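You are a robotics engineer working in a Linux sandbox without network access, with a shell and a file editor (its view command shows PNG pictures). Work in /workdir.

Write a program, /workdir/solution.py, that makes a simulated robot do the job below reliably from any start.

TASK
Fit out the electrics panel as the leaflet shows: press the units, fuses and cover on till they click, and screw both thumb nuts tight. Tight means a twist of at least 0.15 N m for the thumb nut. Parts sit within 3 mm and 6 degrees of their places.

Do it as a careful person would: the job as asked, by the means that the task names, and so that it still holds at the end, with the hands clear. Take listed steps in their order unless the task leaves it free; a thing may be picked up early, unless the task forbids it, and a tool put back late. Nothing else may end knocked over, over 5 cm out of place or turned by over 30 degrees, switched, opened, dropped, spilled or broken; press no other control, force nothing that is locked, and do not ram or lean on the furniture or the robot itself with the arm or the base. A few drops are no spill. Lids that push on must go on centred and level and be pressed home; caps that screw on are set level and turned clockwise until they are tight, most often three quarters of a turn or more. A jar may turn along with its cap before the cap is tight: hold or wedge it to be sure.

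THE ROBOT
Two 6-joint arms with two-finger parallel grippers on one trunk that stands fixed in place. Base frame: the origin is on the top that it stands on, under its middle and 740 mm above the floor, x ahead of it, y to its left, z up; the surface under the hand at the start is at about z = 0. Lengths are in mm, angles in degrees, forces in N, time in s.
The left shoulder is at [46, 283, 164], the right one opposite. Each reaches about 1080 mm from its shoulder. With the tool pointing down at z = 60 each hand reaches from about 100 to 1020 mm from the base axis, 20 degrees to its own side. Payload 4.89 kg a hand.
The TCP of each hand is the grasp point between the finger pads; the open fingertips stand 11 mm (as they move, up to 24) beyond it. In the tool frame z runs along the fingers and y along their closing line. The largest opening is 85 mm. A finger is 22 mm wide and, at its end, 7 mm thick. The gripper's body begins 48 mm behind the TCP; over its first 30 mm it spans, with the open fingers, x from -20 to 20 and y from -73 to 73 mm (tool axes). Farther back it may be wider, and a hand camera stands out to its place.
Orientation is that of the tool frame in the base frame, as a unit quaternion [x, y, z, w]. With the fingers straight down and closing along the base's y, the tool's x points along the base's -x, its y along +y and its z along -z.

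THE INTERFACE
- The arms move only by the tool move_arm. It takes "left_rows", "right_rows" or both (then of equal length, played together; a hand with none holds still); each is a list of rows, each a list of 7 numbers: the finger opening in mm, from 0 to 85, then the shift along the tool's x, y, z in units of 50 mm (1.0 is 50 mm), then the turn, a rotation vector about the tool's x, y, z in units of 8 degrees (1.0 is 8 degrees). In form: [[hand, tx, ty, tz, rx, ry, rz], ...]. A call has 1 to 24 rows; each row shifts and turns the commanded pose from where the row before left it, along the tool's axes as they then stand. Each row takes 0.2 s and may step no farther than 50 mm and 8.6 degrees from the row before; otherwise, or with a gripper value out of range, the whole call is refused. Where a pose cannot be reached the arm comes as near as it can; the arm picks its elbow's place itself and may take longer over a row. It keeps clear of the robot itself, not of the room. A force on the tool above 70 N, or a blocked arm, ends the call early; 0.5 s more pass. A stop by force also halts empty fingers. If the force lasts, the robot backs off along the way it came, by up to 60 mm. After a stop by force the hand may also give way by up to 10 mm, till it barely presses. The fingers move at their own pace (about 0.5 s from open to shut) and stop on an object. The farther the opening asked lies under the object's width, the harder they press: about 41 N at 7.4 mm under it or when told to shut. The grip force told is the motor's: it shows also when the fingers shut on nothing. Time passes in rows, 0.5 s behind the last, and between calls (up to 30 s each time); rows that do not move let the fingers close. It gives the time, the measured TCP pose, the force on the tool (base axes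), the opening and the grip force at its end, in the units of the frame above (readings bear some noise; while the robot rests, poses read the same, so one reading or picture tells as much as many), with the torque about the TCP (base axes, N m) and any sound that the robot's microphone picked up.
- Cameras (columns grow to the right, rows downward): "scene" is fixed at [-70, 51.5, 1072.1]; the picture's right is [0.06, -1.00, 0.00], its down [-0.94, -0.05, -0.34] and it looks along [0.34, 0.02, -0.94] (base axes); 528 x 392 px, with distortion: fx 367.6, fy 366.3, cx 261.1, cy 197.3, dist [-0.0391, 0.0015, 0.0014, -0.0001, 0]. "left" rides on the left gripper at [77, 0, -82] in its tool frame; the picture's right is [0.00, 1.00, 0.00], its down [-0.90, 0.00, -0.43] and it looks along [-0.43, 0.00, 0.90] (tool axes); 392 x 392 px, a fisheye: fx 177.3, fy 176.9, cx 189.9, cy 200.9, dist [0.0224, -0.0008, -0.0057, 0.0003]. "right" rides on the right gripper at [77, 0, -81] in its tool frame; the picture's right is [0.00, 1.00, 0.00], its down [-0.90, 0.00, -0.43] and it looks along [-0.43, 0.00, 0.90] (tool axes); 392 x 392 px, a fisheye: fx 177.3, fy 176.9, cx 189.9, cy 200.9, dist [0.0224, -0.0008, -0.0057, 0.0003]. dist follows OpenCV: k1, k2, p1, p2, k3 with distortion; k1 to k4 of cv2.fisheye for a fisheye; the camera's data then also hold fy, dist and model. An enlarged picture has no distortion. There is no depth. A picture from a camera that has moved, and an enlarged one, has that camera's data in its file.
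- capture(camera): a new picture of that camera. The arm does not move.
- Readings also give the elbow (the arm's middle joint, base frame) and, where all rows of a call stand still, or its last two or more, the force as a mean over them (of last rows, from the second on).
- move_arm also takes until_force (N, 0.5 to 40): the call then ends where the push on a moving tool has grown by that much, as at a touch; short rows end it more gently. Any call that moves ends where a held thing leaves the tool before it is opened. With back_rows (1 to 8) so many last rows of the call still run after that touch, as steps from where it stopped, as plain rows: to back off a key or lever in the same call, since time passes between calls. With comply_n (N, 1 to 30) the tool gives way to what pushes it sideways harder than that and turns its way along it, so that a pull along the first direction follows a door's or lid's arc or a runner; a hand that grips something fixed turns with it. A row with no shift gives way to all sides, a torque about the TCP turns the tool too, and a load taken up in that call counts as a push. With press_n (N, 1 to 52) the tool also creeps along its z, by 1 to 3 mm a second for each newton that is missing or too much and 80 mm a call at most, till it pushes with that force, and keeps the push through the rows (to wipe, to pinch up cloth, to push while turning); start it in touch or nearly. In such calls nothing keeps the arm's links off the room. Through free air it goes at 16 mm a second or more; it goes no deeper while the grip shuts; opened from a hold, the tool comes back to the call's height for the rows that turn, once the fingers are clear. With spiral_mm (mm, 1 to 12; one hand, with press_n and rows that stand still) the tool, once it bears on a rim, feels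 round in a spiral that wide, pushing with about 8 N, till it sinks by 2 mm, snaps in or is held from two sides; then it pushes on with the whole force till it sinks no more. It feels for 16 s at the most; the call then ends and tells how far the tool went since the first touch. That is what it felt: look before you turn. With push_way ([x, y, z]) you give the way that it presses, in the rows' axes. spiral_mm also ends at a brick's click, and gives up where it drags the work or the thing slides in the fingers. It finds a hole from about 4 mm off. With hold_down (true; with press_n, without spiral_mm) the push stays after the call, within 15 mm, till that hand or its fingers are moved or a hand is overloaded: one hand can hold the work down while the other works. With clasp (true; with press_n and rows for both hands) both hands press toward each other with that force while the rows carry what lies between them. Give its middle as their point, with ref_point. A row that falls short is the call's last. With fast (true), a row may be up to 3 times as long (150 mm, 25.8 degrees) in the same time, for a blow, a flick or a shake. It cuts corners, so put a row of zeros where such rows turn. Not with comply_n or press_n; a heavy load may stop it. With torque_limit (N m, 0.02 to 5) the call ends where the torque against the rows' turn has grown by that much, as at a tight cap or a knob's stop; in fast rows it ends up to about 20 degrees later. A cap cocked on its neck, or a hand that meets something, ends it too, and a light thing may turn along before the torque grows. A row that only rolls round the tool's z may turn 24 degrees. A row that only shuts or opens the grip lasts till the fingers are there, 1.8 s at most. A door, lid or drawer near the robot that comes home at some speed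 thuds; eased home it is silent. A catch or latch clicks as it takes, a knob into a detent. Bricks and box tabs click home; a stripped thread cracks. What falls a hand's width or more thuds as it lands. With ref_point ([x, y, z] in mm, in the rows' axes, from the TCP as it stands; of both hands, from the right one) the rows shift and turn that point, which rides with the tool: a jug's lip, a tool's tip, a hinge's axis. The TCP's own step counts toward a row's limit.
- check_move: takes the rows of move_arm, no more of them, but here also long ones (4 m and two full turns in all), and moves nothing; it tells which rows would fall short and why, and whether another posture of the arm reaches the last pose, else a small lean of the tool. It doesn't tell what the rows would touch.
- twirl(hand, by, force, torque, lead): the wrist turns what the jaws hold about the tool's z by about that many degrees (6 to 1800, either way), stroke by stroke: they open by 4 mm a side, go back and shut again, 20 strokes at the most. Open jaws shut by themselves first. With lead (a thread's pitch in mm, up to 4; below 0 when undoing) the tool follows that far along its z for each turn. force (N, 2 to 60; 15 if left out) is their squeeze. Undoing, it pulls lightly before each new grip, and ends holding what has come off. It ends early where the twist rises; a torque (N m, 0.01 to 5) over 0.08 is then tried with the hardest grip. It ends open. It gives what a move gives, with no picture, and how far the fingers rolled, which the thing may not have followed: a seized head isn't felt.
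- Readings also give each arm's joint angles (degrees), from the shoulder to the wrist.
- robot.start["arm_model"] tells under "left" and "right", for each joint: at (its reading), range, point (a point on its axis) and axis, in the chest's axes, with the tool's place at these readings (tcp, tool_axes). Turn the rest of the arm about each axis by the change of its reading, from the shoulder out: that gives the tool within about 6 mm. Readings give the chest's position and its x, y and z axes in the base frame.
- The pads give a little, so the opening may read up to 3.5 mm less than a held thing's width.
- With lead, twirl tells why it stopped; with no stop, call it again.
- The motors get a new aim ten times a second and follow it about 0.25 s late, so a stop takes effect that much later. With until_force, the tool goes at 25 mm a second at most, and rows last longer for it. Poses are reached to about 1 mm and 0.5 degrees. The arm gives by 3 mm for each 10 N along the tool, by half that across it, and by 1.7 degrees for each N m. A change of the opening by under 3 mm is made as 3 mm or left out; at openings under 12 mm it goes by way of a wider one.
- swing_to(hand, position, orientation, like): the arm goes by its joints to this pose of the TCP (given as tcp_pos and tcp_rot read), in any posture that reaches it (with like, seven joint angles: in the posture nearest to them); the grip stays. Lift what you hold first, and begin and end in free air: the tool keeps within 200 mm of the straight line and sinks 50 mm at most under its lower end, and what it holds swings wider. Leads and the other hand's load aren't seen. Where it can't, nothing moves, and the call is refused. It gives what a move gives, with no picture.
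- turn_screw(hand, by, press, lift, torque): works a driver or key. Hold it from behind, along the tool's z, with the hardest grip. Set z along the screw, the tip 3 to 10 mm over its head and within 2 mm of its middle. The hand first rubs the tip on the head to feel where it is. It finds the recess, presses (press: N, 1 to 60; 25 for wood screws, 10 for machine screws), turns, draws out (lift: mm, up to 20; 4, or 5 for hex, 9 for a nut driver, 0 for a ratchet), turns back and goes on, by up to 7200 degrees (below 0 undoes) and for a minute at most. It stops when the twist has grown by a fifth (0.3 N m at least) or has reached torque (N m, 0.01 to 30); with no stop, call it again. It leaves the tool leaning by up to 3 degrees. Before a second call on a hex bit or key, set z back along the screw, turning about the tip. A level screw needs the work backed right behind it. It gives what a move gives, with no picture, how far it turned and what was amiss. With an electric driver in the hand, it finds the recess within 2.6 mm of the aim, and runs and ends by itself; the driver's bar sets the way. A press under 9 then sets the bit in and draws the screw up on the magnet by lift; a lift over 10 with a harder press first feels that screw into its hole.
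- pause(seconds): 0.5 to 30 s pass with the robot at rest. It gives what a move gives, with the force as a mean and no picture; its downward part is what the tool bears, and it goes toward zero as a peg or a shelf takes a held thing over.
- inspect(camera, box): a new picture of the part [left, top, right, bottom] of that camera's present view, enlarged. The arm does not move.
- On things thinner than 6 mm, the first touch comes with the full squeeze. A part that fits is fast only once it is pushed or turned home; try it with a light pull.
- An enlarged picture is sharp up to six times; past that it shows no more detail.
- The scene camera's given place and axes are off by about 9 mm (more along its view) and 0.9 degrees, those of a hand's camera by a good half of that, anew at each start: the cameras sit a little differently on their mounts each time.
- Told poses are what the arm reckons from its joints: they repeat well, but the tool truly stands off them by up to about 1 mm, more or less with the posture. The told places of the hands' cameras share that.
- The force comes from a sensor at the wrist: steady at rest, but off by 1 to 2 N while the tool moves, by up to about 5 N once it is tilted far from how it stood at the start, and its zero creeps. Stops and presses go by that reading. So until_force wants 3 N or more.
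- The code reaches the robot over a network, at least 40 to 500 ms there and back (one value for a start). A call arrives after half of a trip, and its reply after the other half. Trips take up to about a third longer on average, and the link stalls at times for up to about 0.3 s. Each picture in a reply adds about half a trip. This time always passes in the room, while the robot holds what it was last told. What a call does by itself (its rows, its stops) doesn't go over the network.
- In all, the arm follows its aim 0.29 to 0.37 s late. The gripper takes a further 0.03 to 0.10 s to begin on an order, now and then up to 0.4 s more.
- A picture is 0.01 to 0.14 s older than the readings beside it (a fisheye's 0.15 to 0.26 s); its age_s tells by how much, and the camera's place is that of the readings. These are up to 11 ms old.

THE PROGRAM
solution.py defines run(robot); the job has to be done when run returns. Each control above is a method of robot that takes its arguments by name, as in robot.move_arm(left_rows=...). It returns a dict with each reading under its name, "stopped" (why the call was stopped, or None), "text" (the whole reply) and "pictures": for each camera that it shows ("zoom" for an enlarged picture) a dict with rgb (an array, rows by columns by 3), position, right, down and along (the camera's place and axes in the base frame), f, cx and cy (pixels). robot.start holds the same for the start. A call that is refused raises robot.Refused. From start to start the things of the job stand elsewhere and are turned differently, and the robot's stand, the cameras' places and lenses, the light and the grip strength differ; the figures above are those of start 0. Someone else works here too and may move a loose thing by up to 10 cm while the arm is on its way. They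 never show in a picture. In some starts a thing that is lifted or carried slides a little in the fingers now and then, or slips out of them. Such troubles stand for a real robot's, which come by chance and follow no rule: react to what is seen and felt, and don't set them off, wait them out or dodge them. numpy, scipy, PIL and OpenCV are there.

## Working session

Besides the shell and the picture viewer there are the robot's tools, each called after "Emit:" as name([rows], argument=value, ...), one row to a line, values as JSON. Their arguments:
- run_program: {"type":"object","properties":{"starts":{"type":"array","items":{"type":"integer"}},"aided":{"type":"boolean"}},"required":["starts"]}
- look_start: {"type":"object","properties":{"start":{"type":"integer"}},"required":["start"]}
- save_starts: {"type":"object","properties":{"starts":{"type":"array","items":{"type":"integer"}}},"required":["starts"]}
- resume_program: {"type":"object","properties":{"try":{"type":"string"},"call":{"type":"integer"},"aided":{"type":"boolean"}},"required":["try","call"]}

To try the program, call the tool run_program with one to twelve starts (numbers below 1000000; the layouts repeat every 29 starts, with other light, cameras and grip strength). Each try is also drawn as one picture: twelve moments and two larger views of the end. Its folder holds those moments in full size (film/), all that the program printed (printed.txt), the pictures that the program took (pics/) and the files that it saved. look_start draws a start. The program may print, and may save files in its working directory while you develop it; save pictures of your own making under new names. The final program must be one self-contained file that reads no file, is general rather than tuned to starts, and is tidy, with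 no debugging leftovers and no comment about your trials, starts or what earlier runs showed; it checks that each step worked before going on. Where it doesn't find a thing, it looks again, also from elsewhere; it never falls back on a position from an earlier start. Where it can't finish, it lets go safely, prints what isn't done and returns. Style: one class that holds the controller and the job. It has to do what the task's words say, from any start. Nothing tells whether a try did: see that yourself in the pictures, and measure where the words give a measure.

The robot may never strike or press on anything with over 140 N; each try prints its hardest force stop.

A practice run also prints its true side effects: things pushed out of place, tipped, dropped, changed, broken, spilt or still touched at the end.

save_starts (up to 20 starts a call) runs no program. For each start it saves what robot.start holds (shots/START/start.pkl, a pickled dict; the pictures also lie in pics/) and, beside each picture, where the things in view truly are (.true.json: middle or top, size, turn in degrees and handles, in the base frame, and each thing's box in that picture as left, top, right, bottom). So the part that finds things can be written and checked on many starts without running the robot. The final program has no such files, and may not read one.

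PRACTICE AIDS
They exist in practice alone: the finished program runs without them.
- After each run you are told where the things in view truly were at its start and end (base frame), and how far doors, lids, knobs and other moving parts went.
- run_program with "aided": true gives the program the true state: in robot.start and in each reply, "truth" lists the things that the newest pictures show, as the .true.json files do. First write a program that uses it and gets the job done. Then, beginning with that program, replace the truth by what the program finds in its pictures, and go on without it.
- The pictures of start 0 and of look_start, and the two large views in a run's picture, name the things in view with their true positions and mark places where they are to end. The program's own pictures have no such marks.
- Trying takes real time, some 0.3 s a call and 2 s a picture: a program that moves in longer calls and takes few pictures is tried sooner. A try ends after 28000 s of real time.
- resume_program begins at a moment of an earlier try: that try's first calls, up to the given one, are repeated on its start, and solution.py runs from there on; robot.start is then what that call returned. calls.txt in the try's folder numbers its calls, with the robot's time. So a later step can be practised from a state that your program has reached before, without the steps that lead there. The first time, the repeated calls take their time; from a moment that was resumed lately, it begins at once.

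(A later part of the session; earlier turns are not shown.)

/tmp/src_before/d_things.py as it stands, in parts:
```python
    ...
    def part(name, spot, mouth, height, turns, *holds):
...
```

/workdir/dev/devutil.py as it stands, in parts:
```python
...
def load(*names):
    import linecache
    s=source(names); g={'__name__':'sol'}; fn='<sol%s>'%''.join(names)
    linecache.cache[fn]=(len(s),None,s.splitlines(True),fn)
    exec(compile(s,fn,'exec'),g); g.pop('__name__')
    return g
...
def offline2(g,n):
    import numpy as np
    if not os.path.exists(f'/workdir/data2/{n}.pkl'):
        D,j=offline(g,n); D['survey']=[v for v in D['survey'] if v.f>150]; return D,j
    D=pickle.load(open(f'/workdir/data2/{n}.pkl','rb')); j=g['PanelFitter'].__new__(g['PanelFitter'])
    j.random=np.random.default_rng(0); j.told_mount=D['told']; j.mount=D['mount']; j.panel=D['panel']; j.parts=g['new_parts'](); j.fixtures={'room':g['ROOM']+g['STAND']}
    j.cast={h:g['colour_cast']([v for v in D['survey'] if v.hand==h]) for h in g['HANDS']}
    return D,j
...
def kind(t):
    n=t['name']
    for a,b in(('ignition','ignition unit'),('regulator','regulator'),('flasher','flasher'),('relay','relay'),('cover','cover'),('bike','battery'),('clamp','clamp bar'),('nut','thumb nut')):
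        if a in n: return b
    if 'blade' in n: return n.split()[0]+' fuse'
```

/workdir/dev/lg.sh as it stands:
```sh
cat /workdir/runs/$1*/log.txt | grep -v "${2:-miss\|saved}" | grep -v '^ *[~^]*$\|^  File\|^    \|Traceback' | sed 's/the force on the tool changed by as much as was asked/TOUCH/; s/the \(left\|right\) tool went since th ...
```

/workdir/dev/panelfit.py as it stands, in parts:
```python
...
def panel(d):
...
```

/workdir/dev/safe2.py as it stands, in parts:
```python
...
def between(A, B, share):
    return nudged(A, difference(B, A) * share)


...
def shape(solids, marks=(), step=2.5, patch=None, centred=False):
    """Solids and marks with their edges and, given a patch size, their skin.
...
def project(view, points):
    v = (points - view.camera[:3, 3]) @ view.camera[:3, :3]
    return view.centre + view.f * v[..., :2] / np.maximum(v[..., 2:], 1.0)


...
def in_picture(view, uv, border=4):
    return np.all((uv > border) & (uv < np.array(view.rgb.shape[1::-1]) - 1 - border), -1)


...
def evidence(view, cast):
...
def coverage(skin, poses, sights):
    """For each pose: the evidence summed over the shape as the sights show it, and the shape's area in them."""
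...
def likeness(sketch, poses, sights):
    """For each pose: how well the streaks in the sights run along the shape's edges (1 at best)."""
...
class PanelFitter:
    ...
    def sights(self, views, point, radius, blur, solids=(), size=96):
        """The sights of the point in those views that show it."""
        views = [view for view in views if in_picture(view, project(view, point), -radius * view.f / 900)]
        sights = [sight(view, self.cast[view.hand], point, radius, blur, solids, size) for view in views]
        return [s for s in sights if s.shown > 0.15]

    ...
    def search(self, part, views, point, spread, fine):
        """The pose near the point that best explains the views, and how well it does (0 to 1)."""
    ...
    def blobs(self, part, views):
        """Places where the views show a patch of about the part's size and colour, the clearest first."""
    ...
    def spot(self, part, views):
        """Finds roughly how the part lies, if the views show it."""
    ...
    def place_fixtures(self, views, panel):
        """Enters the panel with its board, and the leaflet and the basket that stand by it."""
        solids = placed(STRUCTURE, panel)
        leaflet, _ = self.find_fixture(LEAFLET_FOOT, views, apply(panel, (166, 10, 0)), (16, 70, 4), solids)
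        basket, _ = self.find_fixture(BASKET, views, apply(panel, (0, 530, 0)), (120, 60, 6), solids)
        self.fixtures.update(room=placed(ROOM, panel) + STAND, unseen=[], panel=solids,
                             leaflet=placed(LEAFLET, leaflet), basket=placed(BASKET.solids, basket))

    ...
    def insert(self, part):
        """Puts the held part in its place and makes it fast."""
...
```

Emit:
run_program(starts=[101,211,222,208,294,271,238,241], aided=true)

```text
start 101: the program ran to its end; ended at 92 s after 65 calls; force stops 0; side effects: none; picture: runs/060_start101/film.png
truly, at the start (base frame, mm): bike battery middle [441.0, 276.0, 58.0], turned 84.0 degrees; battery clamp bar middle [348.0, 217.0, 26.0], turned -90.0 degrees; thumb nut middle [217.0, 69.0, 19.0], turned 28.0 degrees; thumb nut middle [204.0, 335.0, 10.0], turned 19.0 degrees; red blade fuse middle [142.0, 293.0, 3.0], turned -151.0 degrees; blue blade fuse middle [158.0, 368.0, 3.0], turned 75.0 degrees; yellow blade fuse middle [221.0, -131.0, 15.0], turned 39.0 degrees; green blade fuse middle [131.0, 49.0, 3.0], turned 118.0 degrees; fuse cover middle [128.0, -201.0, 13.0], turned -54.0 degrees; ignition unit middle [481.0, -312.0, 24.0], turned 166.0 degrees; finned regulator middle [357.0, -435.0, 18.0], turned 170.0 degrees; starter relay middle [368.0, -302.0, 26.0], turned 7.0 degrees; flasher can middle [374.0, -368.0, 27.0], turned -103.0 degrees; electrics leaflet middle [633.0, 13.0, 133.0], turned -90.0 degrees; electrics panel middle [363.0, -45.0, 76.0], turned -90.0 degrees; electrics board middle [343.0, -45.0, 11.0], turned -90.0 degrees
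truly, at the end (base frame, mm): bike battery middle [441.0, 276.0, 58.0], turned 84.0 degrees; battery clamp bar middle [348.0, 217.0, 26.0], turned -90.0 degrees; thumb nut middle [217.0, 69.0, 19.0], turned 28.0 degrees; thumb nut middle [204.0, 335.0, 10.0], turned 19.0 degrees; yellow blade fuse middle [221.0, -131.0, 15.0], turned 39.0 degrees; fuse cover middle [128.0, -201.0, 13.0], turned -54.0 degrees; ignition unit middle [481.0, -312.0, 24.0], turned 166.0 degrees; finned regulator middle [357.0, -435.0, 18.0], turned 170.0 degrees; starter relay middle [368.0, -302.0, 26.0], turned 7.0 degrees; flasher can middle [374.0, -368.0, 27.0], turned -103.0 degrees; electrics panel middle [363.0, -45.0, 76.0], turned -90.0 degrees; electrics board middle [343.0, -45.0, 11.0], turned -90.0 degrees; electrics leaflet middle [633.0, 13.0, 133.0], turned -90.0 degrees

start 211: the program ran to its end; ended at 87 s after 65 calls; force stops 0; side effects: none; picture: runs/060_start211/film.png
truly, at the start (base frame, mm): bike battery middle [467.0, 304.0, 58.0], turned 23.0 degrees; battery clamp bar middle [348.0, 217.0, 26.0], turned -90.0 degrees; thumb nut middle [295.0, 342.0, 7.0], turned 169.0 degrees; red blade fuse middle [178.0, -57.0, 3.0], turned -67.0 degrees; yellow blade fuse middle [255.0, 319.0, 15.0], turned 98.0 degrees; green blade fuse middle [270.0, 197.0, 15.0], turned 140.0 degrees; fuse cover middle [233.0, -310.0, 25.0], turned -90.0 degrees; ignition unit middle [465.0, -304.0, 38.0], turned -46.0 degrees; finned regulator middle [433.0, -415.0, 25.0], turned 139.0 degrees; starter relay middle [343.0, -270.0, 32.0], turned -90.0 degrees; flasher can middle [389.0, -316.0, 27.0], turned 49.0 degrees; electrics leaflet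 middle [620.0, -29.0, 133.0], turned -91.0 degrees; electrics panel middle [363.0, -45.0, 76.0], turned -90.0 degrees; electrics board middle [343.0, -45.0, 11.0], turned -90.0 degrees; blue work shirt middle [364.0, 497.0, 48.0], its own corners (two of the hem, then the upper outer ends) [[355.0, 591.0, 8.0], [384.0, 487.0, 6.0], [233.0, 575.0, 16.0], [424.0, 567.0, 5.0]], the middle of its top edge [333.0, 385.0, 8.0], 12% lying open; orange washing basket middle [342.0, 489.0, 43.0], turned -89.0 degrees
truly, at the end (base frame, mm): bike battery middle [467.0, 304.0, 58.0], turned 23.0 degrees; battery clamp bar middle [348.0, 217.0, 26.0], turned -90.0 degrees; thumb nut middle [295.0, 342.0, 7.0], turned 169.0 degrees; red blade fuse middle [178.0, -57.0, 3.0], turned -67.0 degrees; green blade fuse middle [270.0, 197.0, 15.0], turned 140.0 degrees; fuse cover middle [233.0, -310.0, 25.0], turned -90.0 degrees; ignition unit middle [465.0, -304.0, 38.0], turned -46.0 degrees; finned regulator middle [433.0, -415.0, 25.0], turned 139.0 degrees; starter relay middle [343.0, -270.0, 32.0], turned -90.0 degrees; flasher can middle [389.0, -316.0, 27.0], turned 49.0 degrees; electrics panel middle [363.0, -45.0, 76.0], turned -90.0 degrees; electrics board middle [343.0, -45.0, 11.0], turned -90.0 degrees; electrics leaflet middle [620.0, -29.0, 133.0], turned -91.0 degrees

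start 222: the program ran to its end; ended at 110 s after 64 calls; force stops 0; side effects: none; picture: runs/060_start222/film.png
truly, at the start (base frame, mm): bike battery middle [521.0, 380.0, 54.0], turned 28.0 degrees; battery clamp bar middle [348.0, 317.0, 26.0], turned -90.0 degrees; thumb nut middle [229.0, 456.0, 7.0], turned -97.0 degrees; thumb nut middle [139.0, 185.0, 7.0], turned 25.0 degrees; red blade fuse middle [147.0, 59.0, 3.0], turned 69.0 degrees; blue blade fuse middle [188.0, 231.0, 15.0], turned -157.0 degrees; green blade fuse middle [151.0, 259.0, 3.0], turned 89.0 degrees; fuse cover middle [233.0, -210.0, 25.0], turned -90.0 degrees; ignition unit middle [404.0, -164.0, 29.0], turned 98.0 degrees; finned regulator middle [438.0, -265.0, 35.0], turned -90.0 degrees; starter relay middle [483.0, -189.0, 26.0], turned -123.0 degrees; flasher can middle [333.0, -419.0, 15.0], turned -86.0 degrees; electrics leaflet middle [618.0, 55.0, 133.0], turned -90.0 degrees; electrics panel middle [363.0, 55.0, 76.0], turned -90.0 degrees; electrics board middle [343.0, 55.0, 11.0], turned -90.0 degrees; blue work shirt middle [340.0, 599.0, 48.0], its own corners (two of the hem, then the upper outer ends) [[330.0, 693.0, 8.0], [359.0, 589.0, 6.0], [208.0, 676.0, 16.0], [398.0, 670.0, 5.0]], the middle of its top edge [309.0, 487.0, 8.0], 12% lying open
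truly, at the end (base frame, mm): bike battery middle [521.0, 380.0, 54.0], turned 28.0 degrees; battery clamp bar middle [348.0, 317.0, 26.0], turned -90.0 degrees; thumb nut middle [229.0, 456.0, 7.0], turned -97.0 degrees; thumb nut middle [139.0, 185.0, 7.0], turned 25.0 degrees; red blade fuse middle [147.0, 59.0, 3.0], turned 69.0 degrees; blue blade fuse middle [188.0, 231.0, 15.0], turned -157.0 degrees; green blade fuse middle [151.0, 259.0, 3.0], turned 89.0 degrees; fuse cover middle [233.0, -210.0, 25.0], turned -90.0 degrees; ignition unit middle [404.0, -164.0, 29.0], turned 98.0 degrees; finned regulator middle [438.0, -265.0, 35.0], turned -90.0 degrees; starter relay middle [483.0, -189.0, 26.0], turned -123.0 degrees; flasher can middle [333.0, -419.0, 15.0], turned -86.0 degrees; electrics panel middle [363.0, 55.0, 76.0], turned -90.0 degrees; electrics board middle [343.0, 55.0, 11.0], turned -90.0 degrees; electrics leaflet middle [618.0, 55.0, 133.0], turned -90.0 degrees

start 208: the program ran to its end; ended at 82 s after 64 calls; force stops 0; side effects: none; picture: runs/060_start208/film.png
truly, at the start (base frame, mm): bike battery middle [473.0, 344.0, 58.0], turned -164.0 degrees; battery clamp bar middle [348.0, 317.0, 26.0], turned -90.0 degrees; thumb nut middle [163.0, 68.0, 7.0], turned 171.0 degrees; thumb nut middle [260.0, 361.0, 19.0], turned -5.0 degrees; red blade fuse middle [214.0, 130.0, 15.0], turned 170.0 degrees; blue blade fuse middle [124.0, 273.0, 3.0], turned -107.0 degrees; yellow blade fuse middle [220.0, 90.0, 15.0], turned 53.0 degrees; green blade fuse middle [163.0, 0.0, 3.0], turned 116.0 degrees; fuse cover middle [143.0, -113.0, 19.0], turned 177.0 degrees; ignition unit middle [508.0,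 -147.0, 21.0], turned -90.0 degrees; finned regulator middle [521.0, -255.0, 18.0], turned -67.0 degrees; starter relay middle [393.0, -166.0, 26.0], turned 50.0 degrees; flasher can middle [457.0, -444.0, 15.0], turned -90.0 degrees; electrics leaflet middle [619.0, 44.0, 133.0], turned -88.0 degrees; electrics panel middle [363.0, 55.0, 76.0], turned -90.0 degrees; blue work shirt middle [384.0, 565.0, 48.0], its own corners (two of the hem, then the upper outer ends) [[376.0, 659.0, 8.0], [404.0, 554.0, 6.0], [253.0, 643.0, 16.0], [444.0, 635.0, 5.0]], the middle of its top edge [352.0, 453.0, 8.0], 12% lying open
truly, at the end (base frame, mm): bike battery middle [473.0, 344.0, 58.0], turned -164.0 degrees; battery clamp bar middle [348.0, 317.0, 26.0], turned -90.0 degrees; thumb nut middle [260.0, 361.0, 19.0], turned -5.0 degrees; red blade fuse middle [214.0, 130.0, 15.0], turned 170.0 degrees; blue blade fuse middle [124.0, 273.0, 3.0], turned -107.0 degrees; yellow blade fuse middle [220.0, 90.0, 15.0], turned 53.0 degrees; green blade fuse middle [163.0, 0.0, 3.0], turned 116.0 degrees; fuse cover middle [143.0, -113.0, 19.0], turned 177.0 degrees; ignition unit middle [508.0, -147.0, 21.0], turned -90.0 degrees; finned regulator middle [521.0, -255.0, 18.0], turned -67.0 degrees; starter relay middle [393.0, -166.0, 26.0], turned 50.0 degrees; flasher can middle [457.0, -444.0, 15.0], turned -90.0 degrees; electrics panel middle [363.0, 55.0, 76.0], turned -90.0 degrees; electrics board middle [343.0, 55.0, 11.0], turned -90.0 degrees; electrics leaflet middle [619.0, 44.0, 133.0], turned -88.0 degrees

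start 294: the program ran to its end; ended at 96 s after 65 calls; force stops 0; side effects: none; picture: runs/060_start294/film.png
truly, at the start (base frame, mm): bike battery middle [441.0, 261.0, 58.0], turned 146.0 degrees; battery clamp bar middle [348.0, 217.0, 26.0], turned -90.0 degrees; thumb nut middle [205.0, 125.0, 19.0], turned -116.0 degrees; thumb nut middle [128.0, 186.0, 7.0], turned -15.0 degrees; red blade fuse middle [243.0, 59.0, 15.0], turned -40.0 degrees; blue blade fuse middle [217.0, -33.0, 15.0], turned 9.0 degrees; yellow blade fuse middle [310.0, 353.0, 3.0], turned -126.0 degrees; green blade fuse middle [131.0, 221.0, 3.0], turned -107.0 degrees; fuse cover middle [233.0, -310.0, 25.0], turned -90.0 degrees; ignition unit middle [485.0, -291.0, 24.0], turned 172.0 degrees; finned regulator middle [517.0, -389.0, 20.0], turned -11.0 degrees; starter relay middle [348.0, -307.0, 26.0], turned 71.0 degrees; flasher can middle [377.0, -451.0, 22.0], turned -76.0 degrees; electrics leaflet middle [626.0, -37.0, 133.0], turned -92.0 degrees; electrics panel middle [363.0, -45.0, 76.0], turned -90.0 degrees; electrics board middle [343.0, -45.0, 11.0], turned -90.0 degrees
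truly, at the end (base frame, mm): bike battery middle [441.0, 261.0, 58.0], turned 146.0 degrees; battery clamp bar middle [348.0, 217.0, 26.0], turned -90.0 degrees; thumb nut middle [205.0, 125.0, 19.0], turned -116.0 degrees; thumb nut middle [128.0, 186.0, 7.0], turned -15.0 degrees; red blade fuse middle [243.0, 59.0, 15.0], turned -40.0 degrees; blue blade fuse middle [217.0, -33.0, 15.0], turned 9.0 degrees; yellow blade fuse middle [310.0, 353.0, 3.0], turned -126.0 degrees; green blade fuse middle [131.0, 221.0, 3.0], turned -107.0 degrees; fuse cover middle [233.0, -310.0, 25.0], turned -90.0 degrees; ignition unit middle [485.0, -291.0, 24.0], turned 172.0 degrees; finned regulator middle [517.0, -389.0, 20.0], turned -11.0 degrees; starter relay middle [348.0, -307.0, 26.0], turned 71.0 degrees; flasher can middle [377.0, -451.0, 22.0], turned -76.0 degrees; electrics panel middle [363.0, -45.0, 76.0], turned -90.0 degrees; electrics board middle [343.0, -45.0, 11.0], turned -90.0 degrees; electrics leaflet middle [626.0, -37.0, 133.0], turned -92.0 degrees

start 271: the program ran to its end; ended at 85 s after 65 calls; force stops 0; side effects: none; picture: runs/060_start271/film.png
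truly, at the start (base frame, mm): bike battery middle [473.0, 216.0, 58.0], turned -102.0 degrees; battery clamp bar middle [348.0, 217.0, 26.0], turned -90.0 degrees; thumb nut middle [276.0, 161.0, 19.0], turned -135.0 degrees; thumb nut middle [139.0, 248.0, 7.0], turned 177.0 degrees; yellow blade fuse middle [235.0, -59.0, 15.0], turned -26.0 degrees; fuse cover middle [203.0, -215.0, 25.0], turned 110.0 degrees; ignition unit middle [483.0, -284.0, 24.0], turned 93.0 degrees; finned regulator middle [463.0, -405.0, 25.0], turned -146.0 degrees; starter relay middle [361.0, -308.0, 26.0], turned 15.0 degrees; flasher can middle [305.0, -447.0, 15.0], turned -103.0 degrees; electrics leaflet middle [620.0, -34.0, 133.0], turned -90.0 degrees; electrics panel middle [363.0, -45.0, 76.0], turned -90.0 degrees; blue work shirt middle [379.0, 478.0, 48.0], its own corners (two of the hem, then the upper outer ends) [[369.0, 572.0, 8.0], [399.0, 468.0, 6.0], [248.0, 556.0, 16.0], [438.0, 548.0, 5.0]], the middle of its top edge [348.0, 366.0, 8.0], 12% lying open; electrics board middle [343.0, -45.0, 11.0], turned -90.0 degrees
truly, at the end (base frame, mm): bike battery middle [473.0, 216.0, 58.0], turned -102.0 degrees; battery clamp bar middle [348.0, 217.0, 26.0], turned -90.0 degrees; thumb nut middle [276.0, 161.0, 19.0], turned -135.0 degrees; yellow blade fuse middle [235.0, -59.0, 15.0], turned -26.0 degrees; green blade fuse middle [155.0, -119.0, 3.0], turned -77.0 degrees; fuse cover middle [203.0, -215.0, 25.0], turned 110.0 degrees; ignition unit middle [483.0, -284.0, 24.0], turned 93.0 degrees; finned regulator middle [463.0, -405.0, 25.0], turned -146.0 degrees; starter relay middle [361.0, -308.0, 26.0], turned 15.0 degrees; flasher can middle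 [305.0, -447.0, 15.0], turned -103.0 degrees; electrics panel middle [363.0, -45.0, 76.0], turned -90.0 degrees; electrics board middle [343.0, -45.0, 11.0], turned -90.0 degrees; electrics leaflet middle [620.0, -34.0, 133.0], turned -90.0 degrees

start 238: the program ran to its end; ended at 88 s after 65 calls; force stops 0; side effects: none; picture: runs/060_start238/film.png
truly, at the start (base frame, mm): bike battery middle [486.0, 226.0, 58.0], turned 159.0 degrees; battery clamp bar middle [348.0, 217.0, 26.0], turned -90.0 degrees; thumb nut middle [167.0, 213.0, 7.0], turned 24.0 degrees; thumb nut middle [152.0, 6.0, 7.0], turned -135.0 degrees; red blade fuse middle [159.0, -67.0, 3.0], turned -15.0 degrees; blue blade fuse middle [217.0, 42.0, 15.0], turned -36.0 degrees; yellow blade fuse middle [240.0, 90.0, 15.0], turned 130.0 degrees; green blade fuse middle [141.0, 335.0, 3.0], turned 89.0 degrees; fuse cover middle [233.0, -310.0, 25.0], turned -90.0 degrees; ignition unit middle [480.0, -265.0, 24.0], turned 96.0 degrees; finned regulator middle [409.0, -368.0, 34.0], turned 170.0 degrees; starter relay middle [375.0, -237.0, 26.0], turned 49.0 degrees; flasher can middle [611.0, -334.0, 15.0], turned 18.0 degrees; electrics leaflet middle [618.0, -45.0, 133.0], turned -90.0 degrees; electrics panel middle [363.0, -45.0, 76.0], turned -90.0 degrees; electrics board middle [343.0, -45.0, 11.0], turned -90.0 degrees
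truly, at the end (base frame, mm): bike battery middle [486.0, 226.0, 58.0], turned 159.0 degrees; battery clamp bar middle [348.0, 217.0, 26.0], turned -90.0 degrees; thumb nut middle [167.0, 213.0, 7.0], turned 24.0 degrees; thumb nut middle [152.0, 6.0, 7.0], turned -135.0 degrees; red blade fuse middle [159.0, -67.0, 3.0], turned -15.0 degrees; blue blade fuse middle [217.0, 42.0, 15.0], turned -36.0 degrees; yellow blade fuse middle [240.0, 90.0, 15.0], turned 130.0 degrees; green blade fuse middle [141.0, 335.0, 3.0], turned 89.0 degrees; fuse cover middle [233.0, -310.0, 25.0], turned -90.0 degrees; ignition unit middle [480.0, -265.0, 24.0], turned 96.0 degrees; finned regulator middle [409.0, -368.0, 34.0], turned 170.0 degrees; starter relay middle [375.0, -237.0, 26.0], turned 49.0 degrees; flasher can middle [611.0, -334.0, 15.0], turned 18.0 degrees; electrics panel middle [363.0, -45.0, 76.0], turned -90.0 degrees; electrics board middle [343.0, -45.0, 11.0], turned -90.0 degrees; electrics leaflet middle [618.0, -45.0, 133.0], turned -90.0 degrees

start 241: the program ran to its end; ended at 98 s after 65 calls; force stops 0; side effects: none; picture: runs/060_start241/film.png
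truly, at the start (base frame, mm): bike battery middle [429.0, 243.0, 58.0], turned -176.0 degrees; battery clamp bar middle [298.0, 217.0, 26.0], turned -90.0 degrees; thumb nut middle [185.0, 31.0, 19.0], turned 13.0 degrees; thumb nut middle [180.0, 320.0, 19.0], turned 81.0 degrees; red blade fuse middle [126.0, 200.0, 3.0], turned 7.0 degrees; blue blade fuse middle [209.0, 232.0, 15.0], turned 14.0 degrees; yellow blade fuse middle [82.0, 9.0, 3.0], turned -173.0 degrees; green blade fuse middle [149.0, 35.0, 15.0], turned -10.0 degrees; fuse cover middle [230.0, -227.0, 25.0], turned -8.0 degrees; ignition unit middle [437.0, -245.0, 24.0], turned 2.0 degrees; finned regulator middle [461.0, -342.0, 21.0], turned -135.0 degrees; starter relay middle [338.0, -292.0, 26.0], turned -29.0 degrees; flasher can middle [331.0, -385.0, 27.0], turned -67.0 degrees; electrics leaflet middle [576.0, -14.0, 133.0], turned -92.0 degrees; electrics panel middle [313.0, -45.0, 76.0], turned -90.0 degrees; electrics board middle [293.0, -45.0, 11.0], turned -90.0 degrees
truly, at the end (base frame, mm): bike battery middle [429.0, 243.0, 58.0], turned -176.0 degrees; battery clamp bar middle [298.0, 217.0, 26.0], turned -90.0 degrees; thumb nut middle [185.0, 31.0, 19.0], turned 13.0 degrees; thumb nut middle [180.0, 320.0, 19.0], turned 81.0 degrees; red blade fuse middle [126.0, 200.0, 3.0], turned 7.0 degrees; blue blade fuse middle [209.0, 232.0, 15.0], turned 14.0 degrees; yellow blade fuse middle [82.0, 9.0, 3.0], turned -173.0 degrees; green blade fuse middle [149.0, 35.0, 15.0], turned -10.0 degrees; fuse cover middle [230.0, -227.0, 25.0], turned -8.0 degrees; ignition unit middle [437.0, -245.0, 24.0], turned 2.0 degrees; finned regulator middle [461.0, -342.0, 21.0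], turned -135.0 degrees; starter relay middle [338.0, -292.0, 26.0], turned -29.0 degrees; flasher can middle [331.0, -385.0, 27.0], turned -67.0 degrees; electrics panel middle [313.0, -45.0, 76.0], turned -90.0 degrees; electrics board middle [293.0, -45.0, 11.0], turned -90.0 degrees; electrics leaflet middle [576.0, -14.0, 133.0], turned -92.0 degrees
```

```bash
cd /workdir/dev; for n in 101 211 222 208 294 271 238 241; do echo "== $n $(sh lg.sh 060_start$n | sed 's/^\[[0-9 s]*\] //' | grep -v '^pads' | sed 's/\[[^]]*\]//' | tr '\n' ';' | cut -c1-330) $(grep -o 'pads [a-z]* [0-9.]*' /workdir/runs/060_start$n/log.txt | cut -d' ' -f3 | tr '\n' ' ')"; done; cat t_train2.py
```

```text
== 101 plate  1.58;spot regulator NONE;spot flasher 0.39  err 2;spot yellow fuse NONE; 0.74 0.77 0.67 0.71 
== 211 plate  1.65;spot cover 1.02  err 10; 0.76 0.76 0.69 0.74 
== 222 plate  1.62; 0.73 0.75 0.73 0.79 
== 208 plate  1.57; 0.71 0.76 0.71 0.78 
== 294 plate  1.49;spot regulator NONE;spot blue fuse 0.39  err 1; 0.71 0.76 0.7 0.77 
== 271 plate  1.75; 0.67 0.69 0.74 0.8 
== 238 plate  1.74;spot regulator 0.41  err 5;spot flasher 1.01  err 10; 0.74 0.77 0.73 0.81 
== 241 plate  1.6;spot regulator 0.41  err 10; 0.7 0.73 0.75 0.78 
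from devutil import *
from scipy.optimize import minimize
G=load('a','e'); globals().update(G); np.set_printoptions(suppress=True,precision=2,linewidth=200)
R=np.vstack([np.load(f'/workdir/data/pix{i}.npy') for i in(0,1)]); rs=np.random.default_rng(0)
y=R[:,5].astype(int); idx=np.concatenate([rs.choice(np.flatnonzero((y==k)&((R[:,6]==0)|(rs.random(len(y))<.25)|(k>6))),m) for k,m in enumerate([22000,16000,6000,5000,8000,7000,5000,22000,26000])])
R=R[idx]; y=y[idx]
M=np.array([[1, 0, 1 / 3], [-1, -1, 1 / 3], [0, 1, 1 / 3]])
def feats(R,aug,share):
    c=R[:,:3].astype(float)+[0,0,4.7]; lit=R[:,2]-R[:,3]
    cast=rs.normal(0,.06,(len(R),3))*[1,1,0]
    rgb=np.exp((c+cast)@np.linalg.inv(M))-12
    sheen=np.isin(y,(2,3,5,6))*(rs.random(len(R))<share*np.where(y==5,.9,.45))*rs.uniform(0,1.4,len(R))*((np.exp(lit+4.7)-12).clip(1)/255)**2.2
    rgb=255*((rgb.clip(0)/255)**2.2+sheen[:,None])**(1/2.2)
    g=np.where(rs.random(len(R))<share,np.exp(rs.uniform(0,1,len(R))*(0.45-lit).clip(0,.7)),1)
    c2=np.log((rgb*g[:,None]).clip(0,255)+12)@M-cast-[0,0,4.7]; c2=np.where(((g>1)|(sheen>0))[:,None],c2,R[:,:3]); lit=lit+np.log(g)*.92
    u,v,b,d=(np.c_[c2,c2[:,2]-lit]+aug*rs.normal(0,1,(len(R),4))*[.02,.02,.1,.05]).T; s=np.hypot(u,v)
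    return np.c_[np.ones(len(u)),u,v,b,s,d,u*u,u*v,v*v,u*b,v*b,s*b,b*b,u*d,v*d,d*d]
def train(F,y,lam=2e-6):
    Y1=np.eye(9)[y]*.99+.01/9
    def f(w):
        W=w.reshape(-1,9); a=F@W; a-=a.max(1,keepdims=True); p=np.exp(a); z=p.sum(1,keepdims=True); p/=z
        return -(Y1*(a-np.log(z))).sum()/len(y)+lam*w@w,(F.T@(p-Y1)).ravel()/len(y)+2*lam*w
    return minimize(f,np.zeros(F.shape[1]*9),jac=True,method='L-BFGS-B',options=dict(maxiter=500)).x.reshape(-1,9)
print('lit',np.percentile(R[:,2]-R[:,3],[1,10,50,90,99]))
for k in (): print(COLOURS[k],np.percentile(R[y==k,:4],[2,50,98],axis=0))
W=train(feats(R,1,.3),y); W-=W.mean(1,keepdims=True)
for name,w in (('old',COLOUR_WEIGHTS.T),('new',W)):
    for sh in (0,1):
        p=(feats(R,0,sh)@w).argmax(1); print(name,sh,np.array([(p[y==k]==k).mean() for k in range(9)]))
np.save('/tmp/W.npy',W)
```

```bash
cd /workdir/dev; cat > t_why.py <<'EOF'
from devutil import *
G=load(); globals().update(G); np.set_printoptions(suppress=True,precision=1,linewidth=200)
rows=[]
for n,name in eval(sys.argv[1]):
    D,j=offline2(G,n); V=D['survey']; j.note_spot=lambda *a:0
    for v in V: v.fresh=None
    j.place_fixtures(V,between(j.panel['left'],j.panel['right'],.5))
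    p=[p for p in j.parts if p.name==name][0]; t=np.array([t for t in D['truth'] if kind(t)==name][0]['centre'])
    for o in sorted(j.parts, key=lambda part: -np.sort(part.shape.size)[1:].prod()):
        if o is p: break
        j.spot(o,V)
    B=j.blobs(p,V); d=[np.linalg.norm(b-t) for b in B]
    T,q=j.search(p,V,t,3+p.radius/4,False); S=j.sights(V,t,1.25*p.radius+12,p.radius/14)
    print(n,name,'cast',j.cast['right']*100,'blobs',len(B),'near rank',np.argmin(d) if d else None,round(min(d,default=0)),'q',round(q,2),'err',round(np.linalg.norm(T[:3,3]-t)),'colour',np.divide(*coverage(p.shape.skin,T[None],S)).round(2),'like %.2f'%likeness(p.shape.sketch,T[None],S)[0],'fine %.2f'%j.search(p,V,t,6,True)[1])
    W=sorted([v for v in V if in_picture(v,project(v,t),30)],key=lambda v:np.linalg.norm(v.camera[:3,3]-t))[:2]; row=[]
    c=np.bincount(p.shape.skin.colours).argmax()
    for v in (W*2)[:2]:
        u,w=project(v,t); k=int(p.radius*3*v.f/400); crop=lambda im:cv2.resize(cv2.getRectSubPix(im,(2*k,2*k),(u,w)),(250,250),interpolation=cv2.INTER_CUBIC)
        row+=[crop(v.rgb),crop(np.dstack([np.uint8(evidence(v,j.cast[v.hand])[c]*127+127)]*3))]
    rows.append(np.hstack(row))
cv2.imwrite('/tmp/a.png',np.vstack(rows)[:,:,::-1])
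EOF
python t_why.py "[(101,'regulator'),(294,'regulator'),(101,'yellow fuse'),(101,'flasher')]"
```

```text
101 regulator cast [ 7.3 -4.2] blobs 26 near rank 25 16 q 0.44 err 1 colour [-0.3] like 0.66 fine 0.09
294 regulator cast [ 3.9 -3.4] blobs 28 near rank 18 15 q 0.31 err 7 colour [-0.1] like 0.36 fine 0.29
101 yellow fuse cast [ 7.3 -4.2] blobs 77 near rank 20 26 q 0.44 err 1 colour [-0.] like 0.44 fine 0.36
101 flasher cast [ 7.3 -4.2] blobs 49 near rank 0 12 q 0.5 err 1 colour [0.1] like 0.45 fine 0.53
```

View /tmp/a.png

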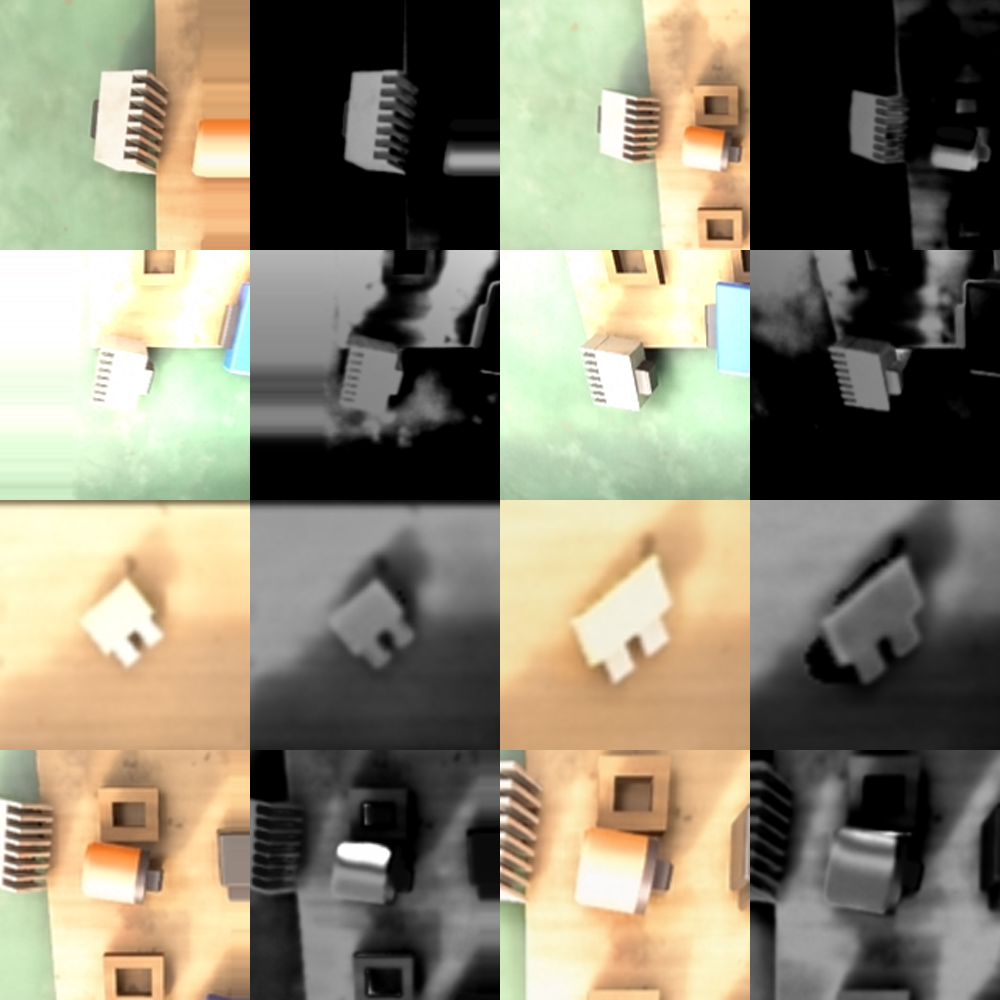

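```bash
cd /workdir/dev; cat t_label.py; ls /workdir/data | tr '\n' ' '; python - <<'EOF'
import pickle,sys
sys.path.insert(0,'.')
D=pickle.load(open('/workdir/data/3.pkl','rb')); print(D.keys(),len(D['survey']),[(t['name'],len(V),V[0].rgb.shape) for t,V in D['close']][:3],len(D['close']))
D=pickle.load(open('/workdir/data2/101.pkl','rb')); print([(v.rgb.shape,round(v.f)) for v in D['survey']][:4],D['truth'][0])
EOF
python -c "import torch" 2>&1 | tail -1; python -c "import sklearn" 2>&1 | tail -1; python -c "import jax" 2>&1 | tail -1
```

```text
# labelled pixels from fitted poses
from devutil import *
G=load(); globals().update(G)
init={}
for f in glob.glob('/workdir/data/init_*.pk'): init.update(pickle.load(open(f,'rb')))
def cast_rays(v,uv,solids):
    eye=v.camera[:3,3]; rays=np.c_[(uv-v.centre)/v.f,np.ones(len(uv))]@v.camera[:3,:3].T; best=np.full(len(uv),np.inf); who=np.full(len(uv),-1)
    for i,s in enumerate(solids):
        rate=rays@s.normals.T; rate=np.where(np.abs(rate)<1e-9,1e-9,rate); c=(s.offsets-eye@s.normals.T)/rate
        a=np.where(rate<0,c,0).max(1); b=np.where(rate>0,c,1e9).min(1); hit=(a<b)&(a<best); best[hit]=a[hit]; who[hit]=i
    return who,eye+rays*np.minimum(best,1e4)[:,None]
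rows=[]
for n in starts()[int(sys.argv[1])::2]:
    D,j=offline(G,n); items=[]; bad=[]
    for i,(t,V) in enumerate(D['close']):
        k=kind(t)
        if (n,i) in init and init[n,i][2]>(.33 if 'nut' in k or 'relay' in k else .42) and abs(angle_between(init[n,i][1][:3,2],Z)-t['tilt'])<7: items.append((k,init[n,i][1],V))
    good=[T[:3,3] for k,T,V in items]
    for t in D['truth']:
        if kind(t) and min(np.linalg.norm(np.array(good)-t['centre'],axis=1))>6:
            r=np.linalg.norm(t['size'])+10; bad.append(box('x',(r,r),(0,t['foot_top_z'][1]+5),t['centre'][:2]))
        if 'leaflet' in t['name']: bad.append(box('x',(230,460),(0,270),t['centre'][:2]))
        if 'basket' in t['name']: bad.append(box('x',(350,290),(0,150),t['centre'][:2]))
    for v in D['all']:
        P=j.panel[v.hand]; S=[]; own=[]
        for k,T,V in items:
            ss=placed(SHAPES[k].solids,T); S+=ss; own+=[(k,T)]*len(ss)
        np_=len(S); pan=placed(PANEL.solids+PLATE.solids,P); S+=pan; n2=len(S)
        b=placed(BOARD,P); b[0].colour='x'; S+=b+bad+[box('mat',(760,1230),(-5,0),(380,P[1,3]+85))]
        for s in v.screens+STAND: S.append(Record(**{**vars(s),'colour':'x'}))
        g=np.stack(np.meshgrid(*[np.arange(3,390,5)]*2),-1); who,pt=cast_rays(v,g.reshape(-1,2).astype(float),S)
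        col=np.array([COLOURS.index(s.colour) if s.colour in COLOURS else -1 for s in S]+[-1])[who]
        for i in range(np_):
            if own[i][0]=='ignition unit': col[(who==i)&(apply(inverse(own[i][1]),pt)[:,2]>24.5)]=-1
        q=apply(inverse(P),pt); col[(who==n2-1)&(q[:,0]<-66)]=-1
        col[shaded(pt,v.camera[:3,3],v.arms[0],v.arms[1]+10)]=-1
        L=col.reshape(g.shape[:2]).astype(np.float32); k3=np.ones((3,3),np.uint8); ok=(cv2.erode(L,k3)==cv2.dilate(L,k3))&(L>=0)
        im=colour_terms(v,j.cast[v.hand])[g[...,1],g[...,0]][...,[1,2,3,5]]; src=np.where(who<np_,0,np.where(who<n2,1,2)).reshape(ok.shape)
        near=cv2.dilate(np.uint8(src==0),np.ones((9,9),np.uint8))>0; ok&=j.random.random(ok.shape)<np.maximum(np.choose(src,[1,.15,.04]),near*.2)
        rows.append(np.c_[im[ok],np.zeros(ok.sum()),L[ok],src[ok],np.full(ok.sum(),n)])
R=np.vstack(rows).astype(np.float32); np.save(f'/workdir/data/pix{sys.argv[1]}.npy',R); print(np.bincount(R[:,5].astype(int)))
0.pkl 1.pkl 10.pkl 12.pkl 14.pkl 16.pkl 2.pkl 21.pkl 3.pkl 4.pkl 5.pkl 6.pkl 7.pkl 9.pkl cal0.pk cal1.pk cal10.pk cal12.pk cal14.pk cal16.pk cal2.pk cal21.pk cal3.pk cal4.pk cal5.pk cal6.pk cal7.pk cal9.pk init_0.pk init_7.pk pix.npy pix0.npy pix1.npy ModuleNotFoundError: No module named 'torch'
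ModuleNotFoundError: No module named 'sklearn'
ModuleNotFoundError: No module named 'jax'Traceback (most recent call last):
  File "<stdin>", line 3, in <module>
IndexError: list index out of range
```

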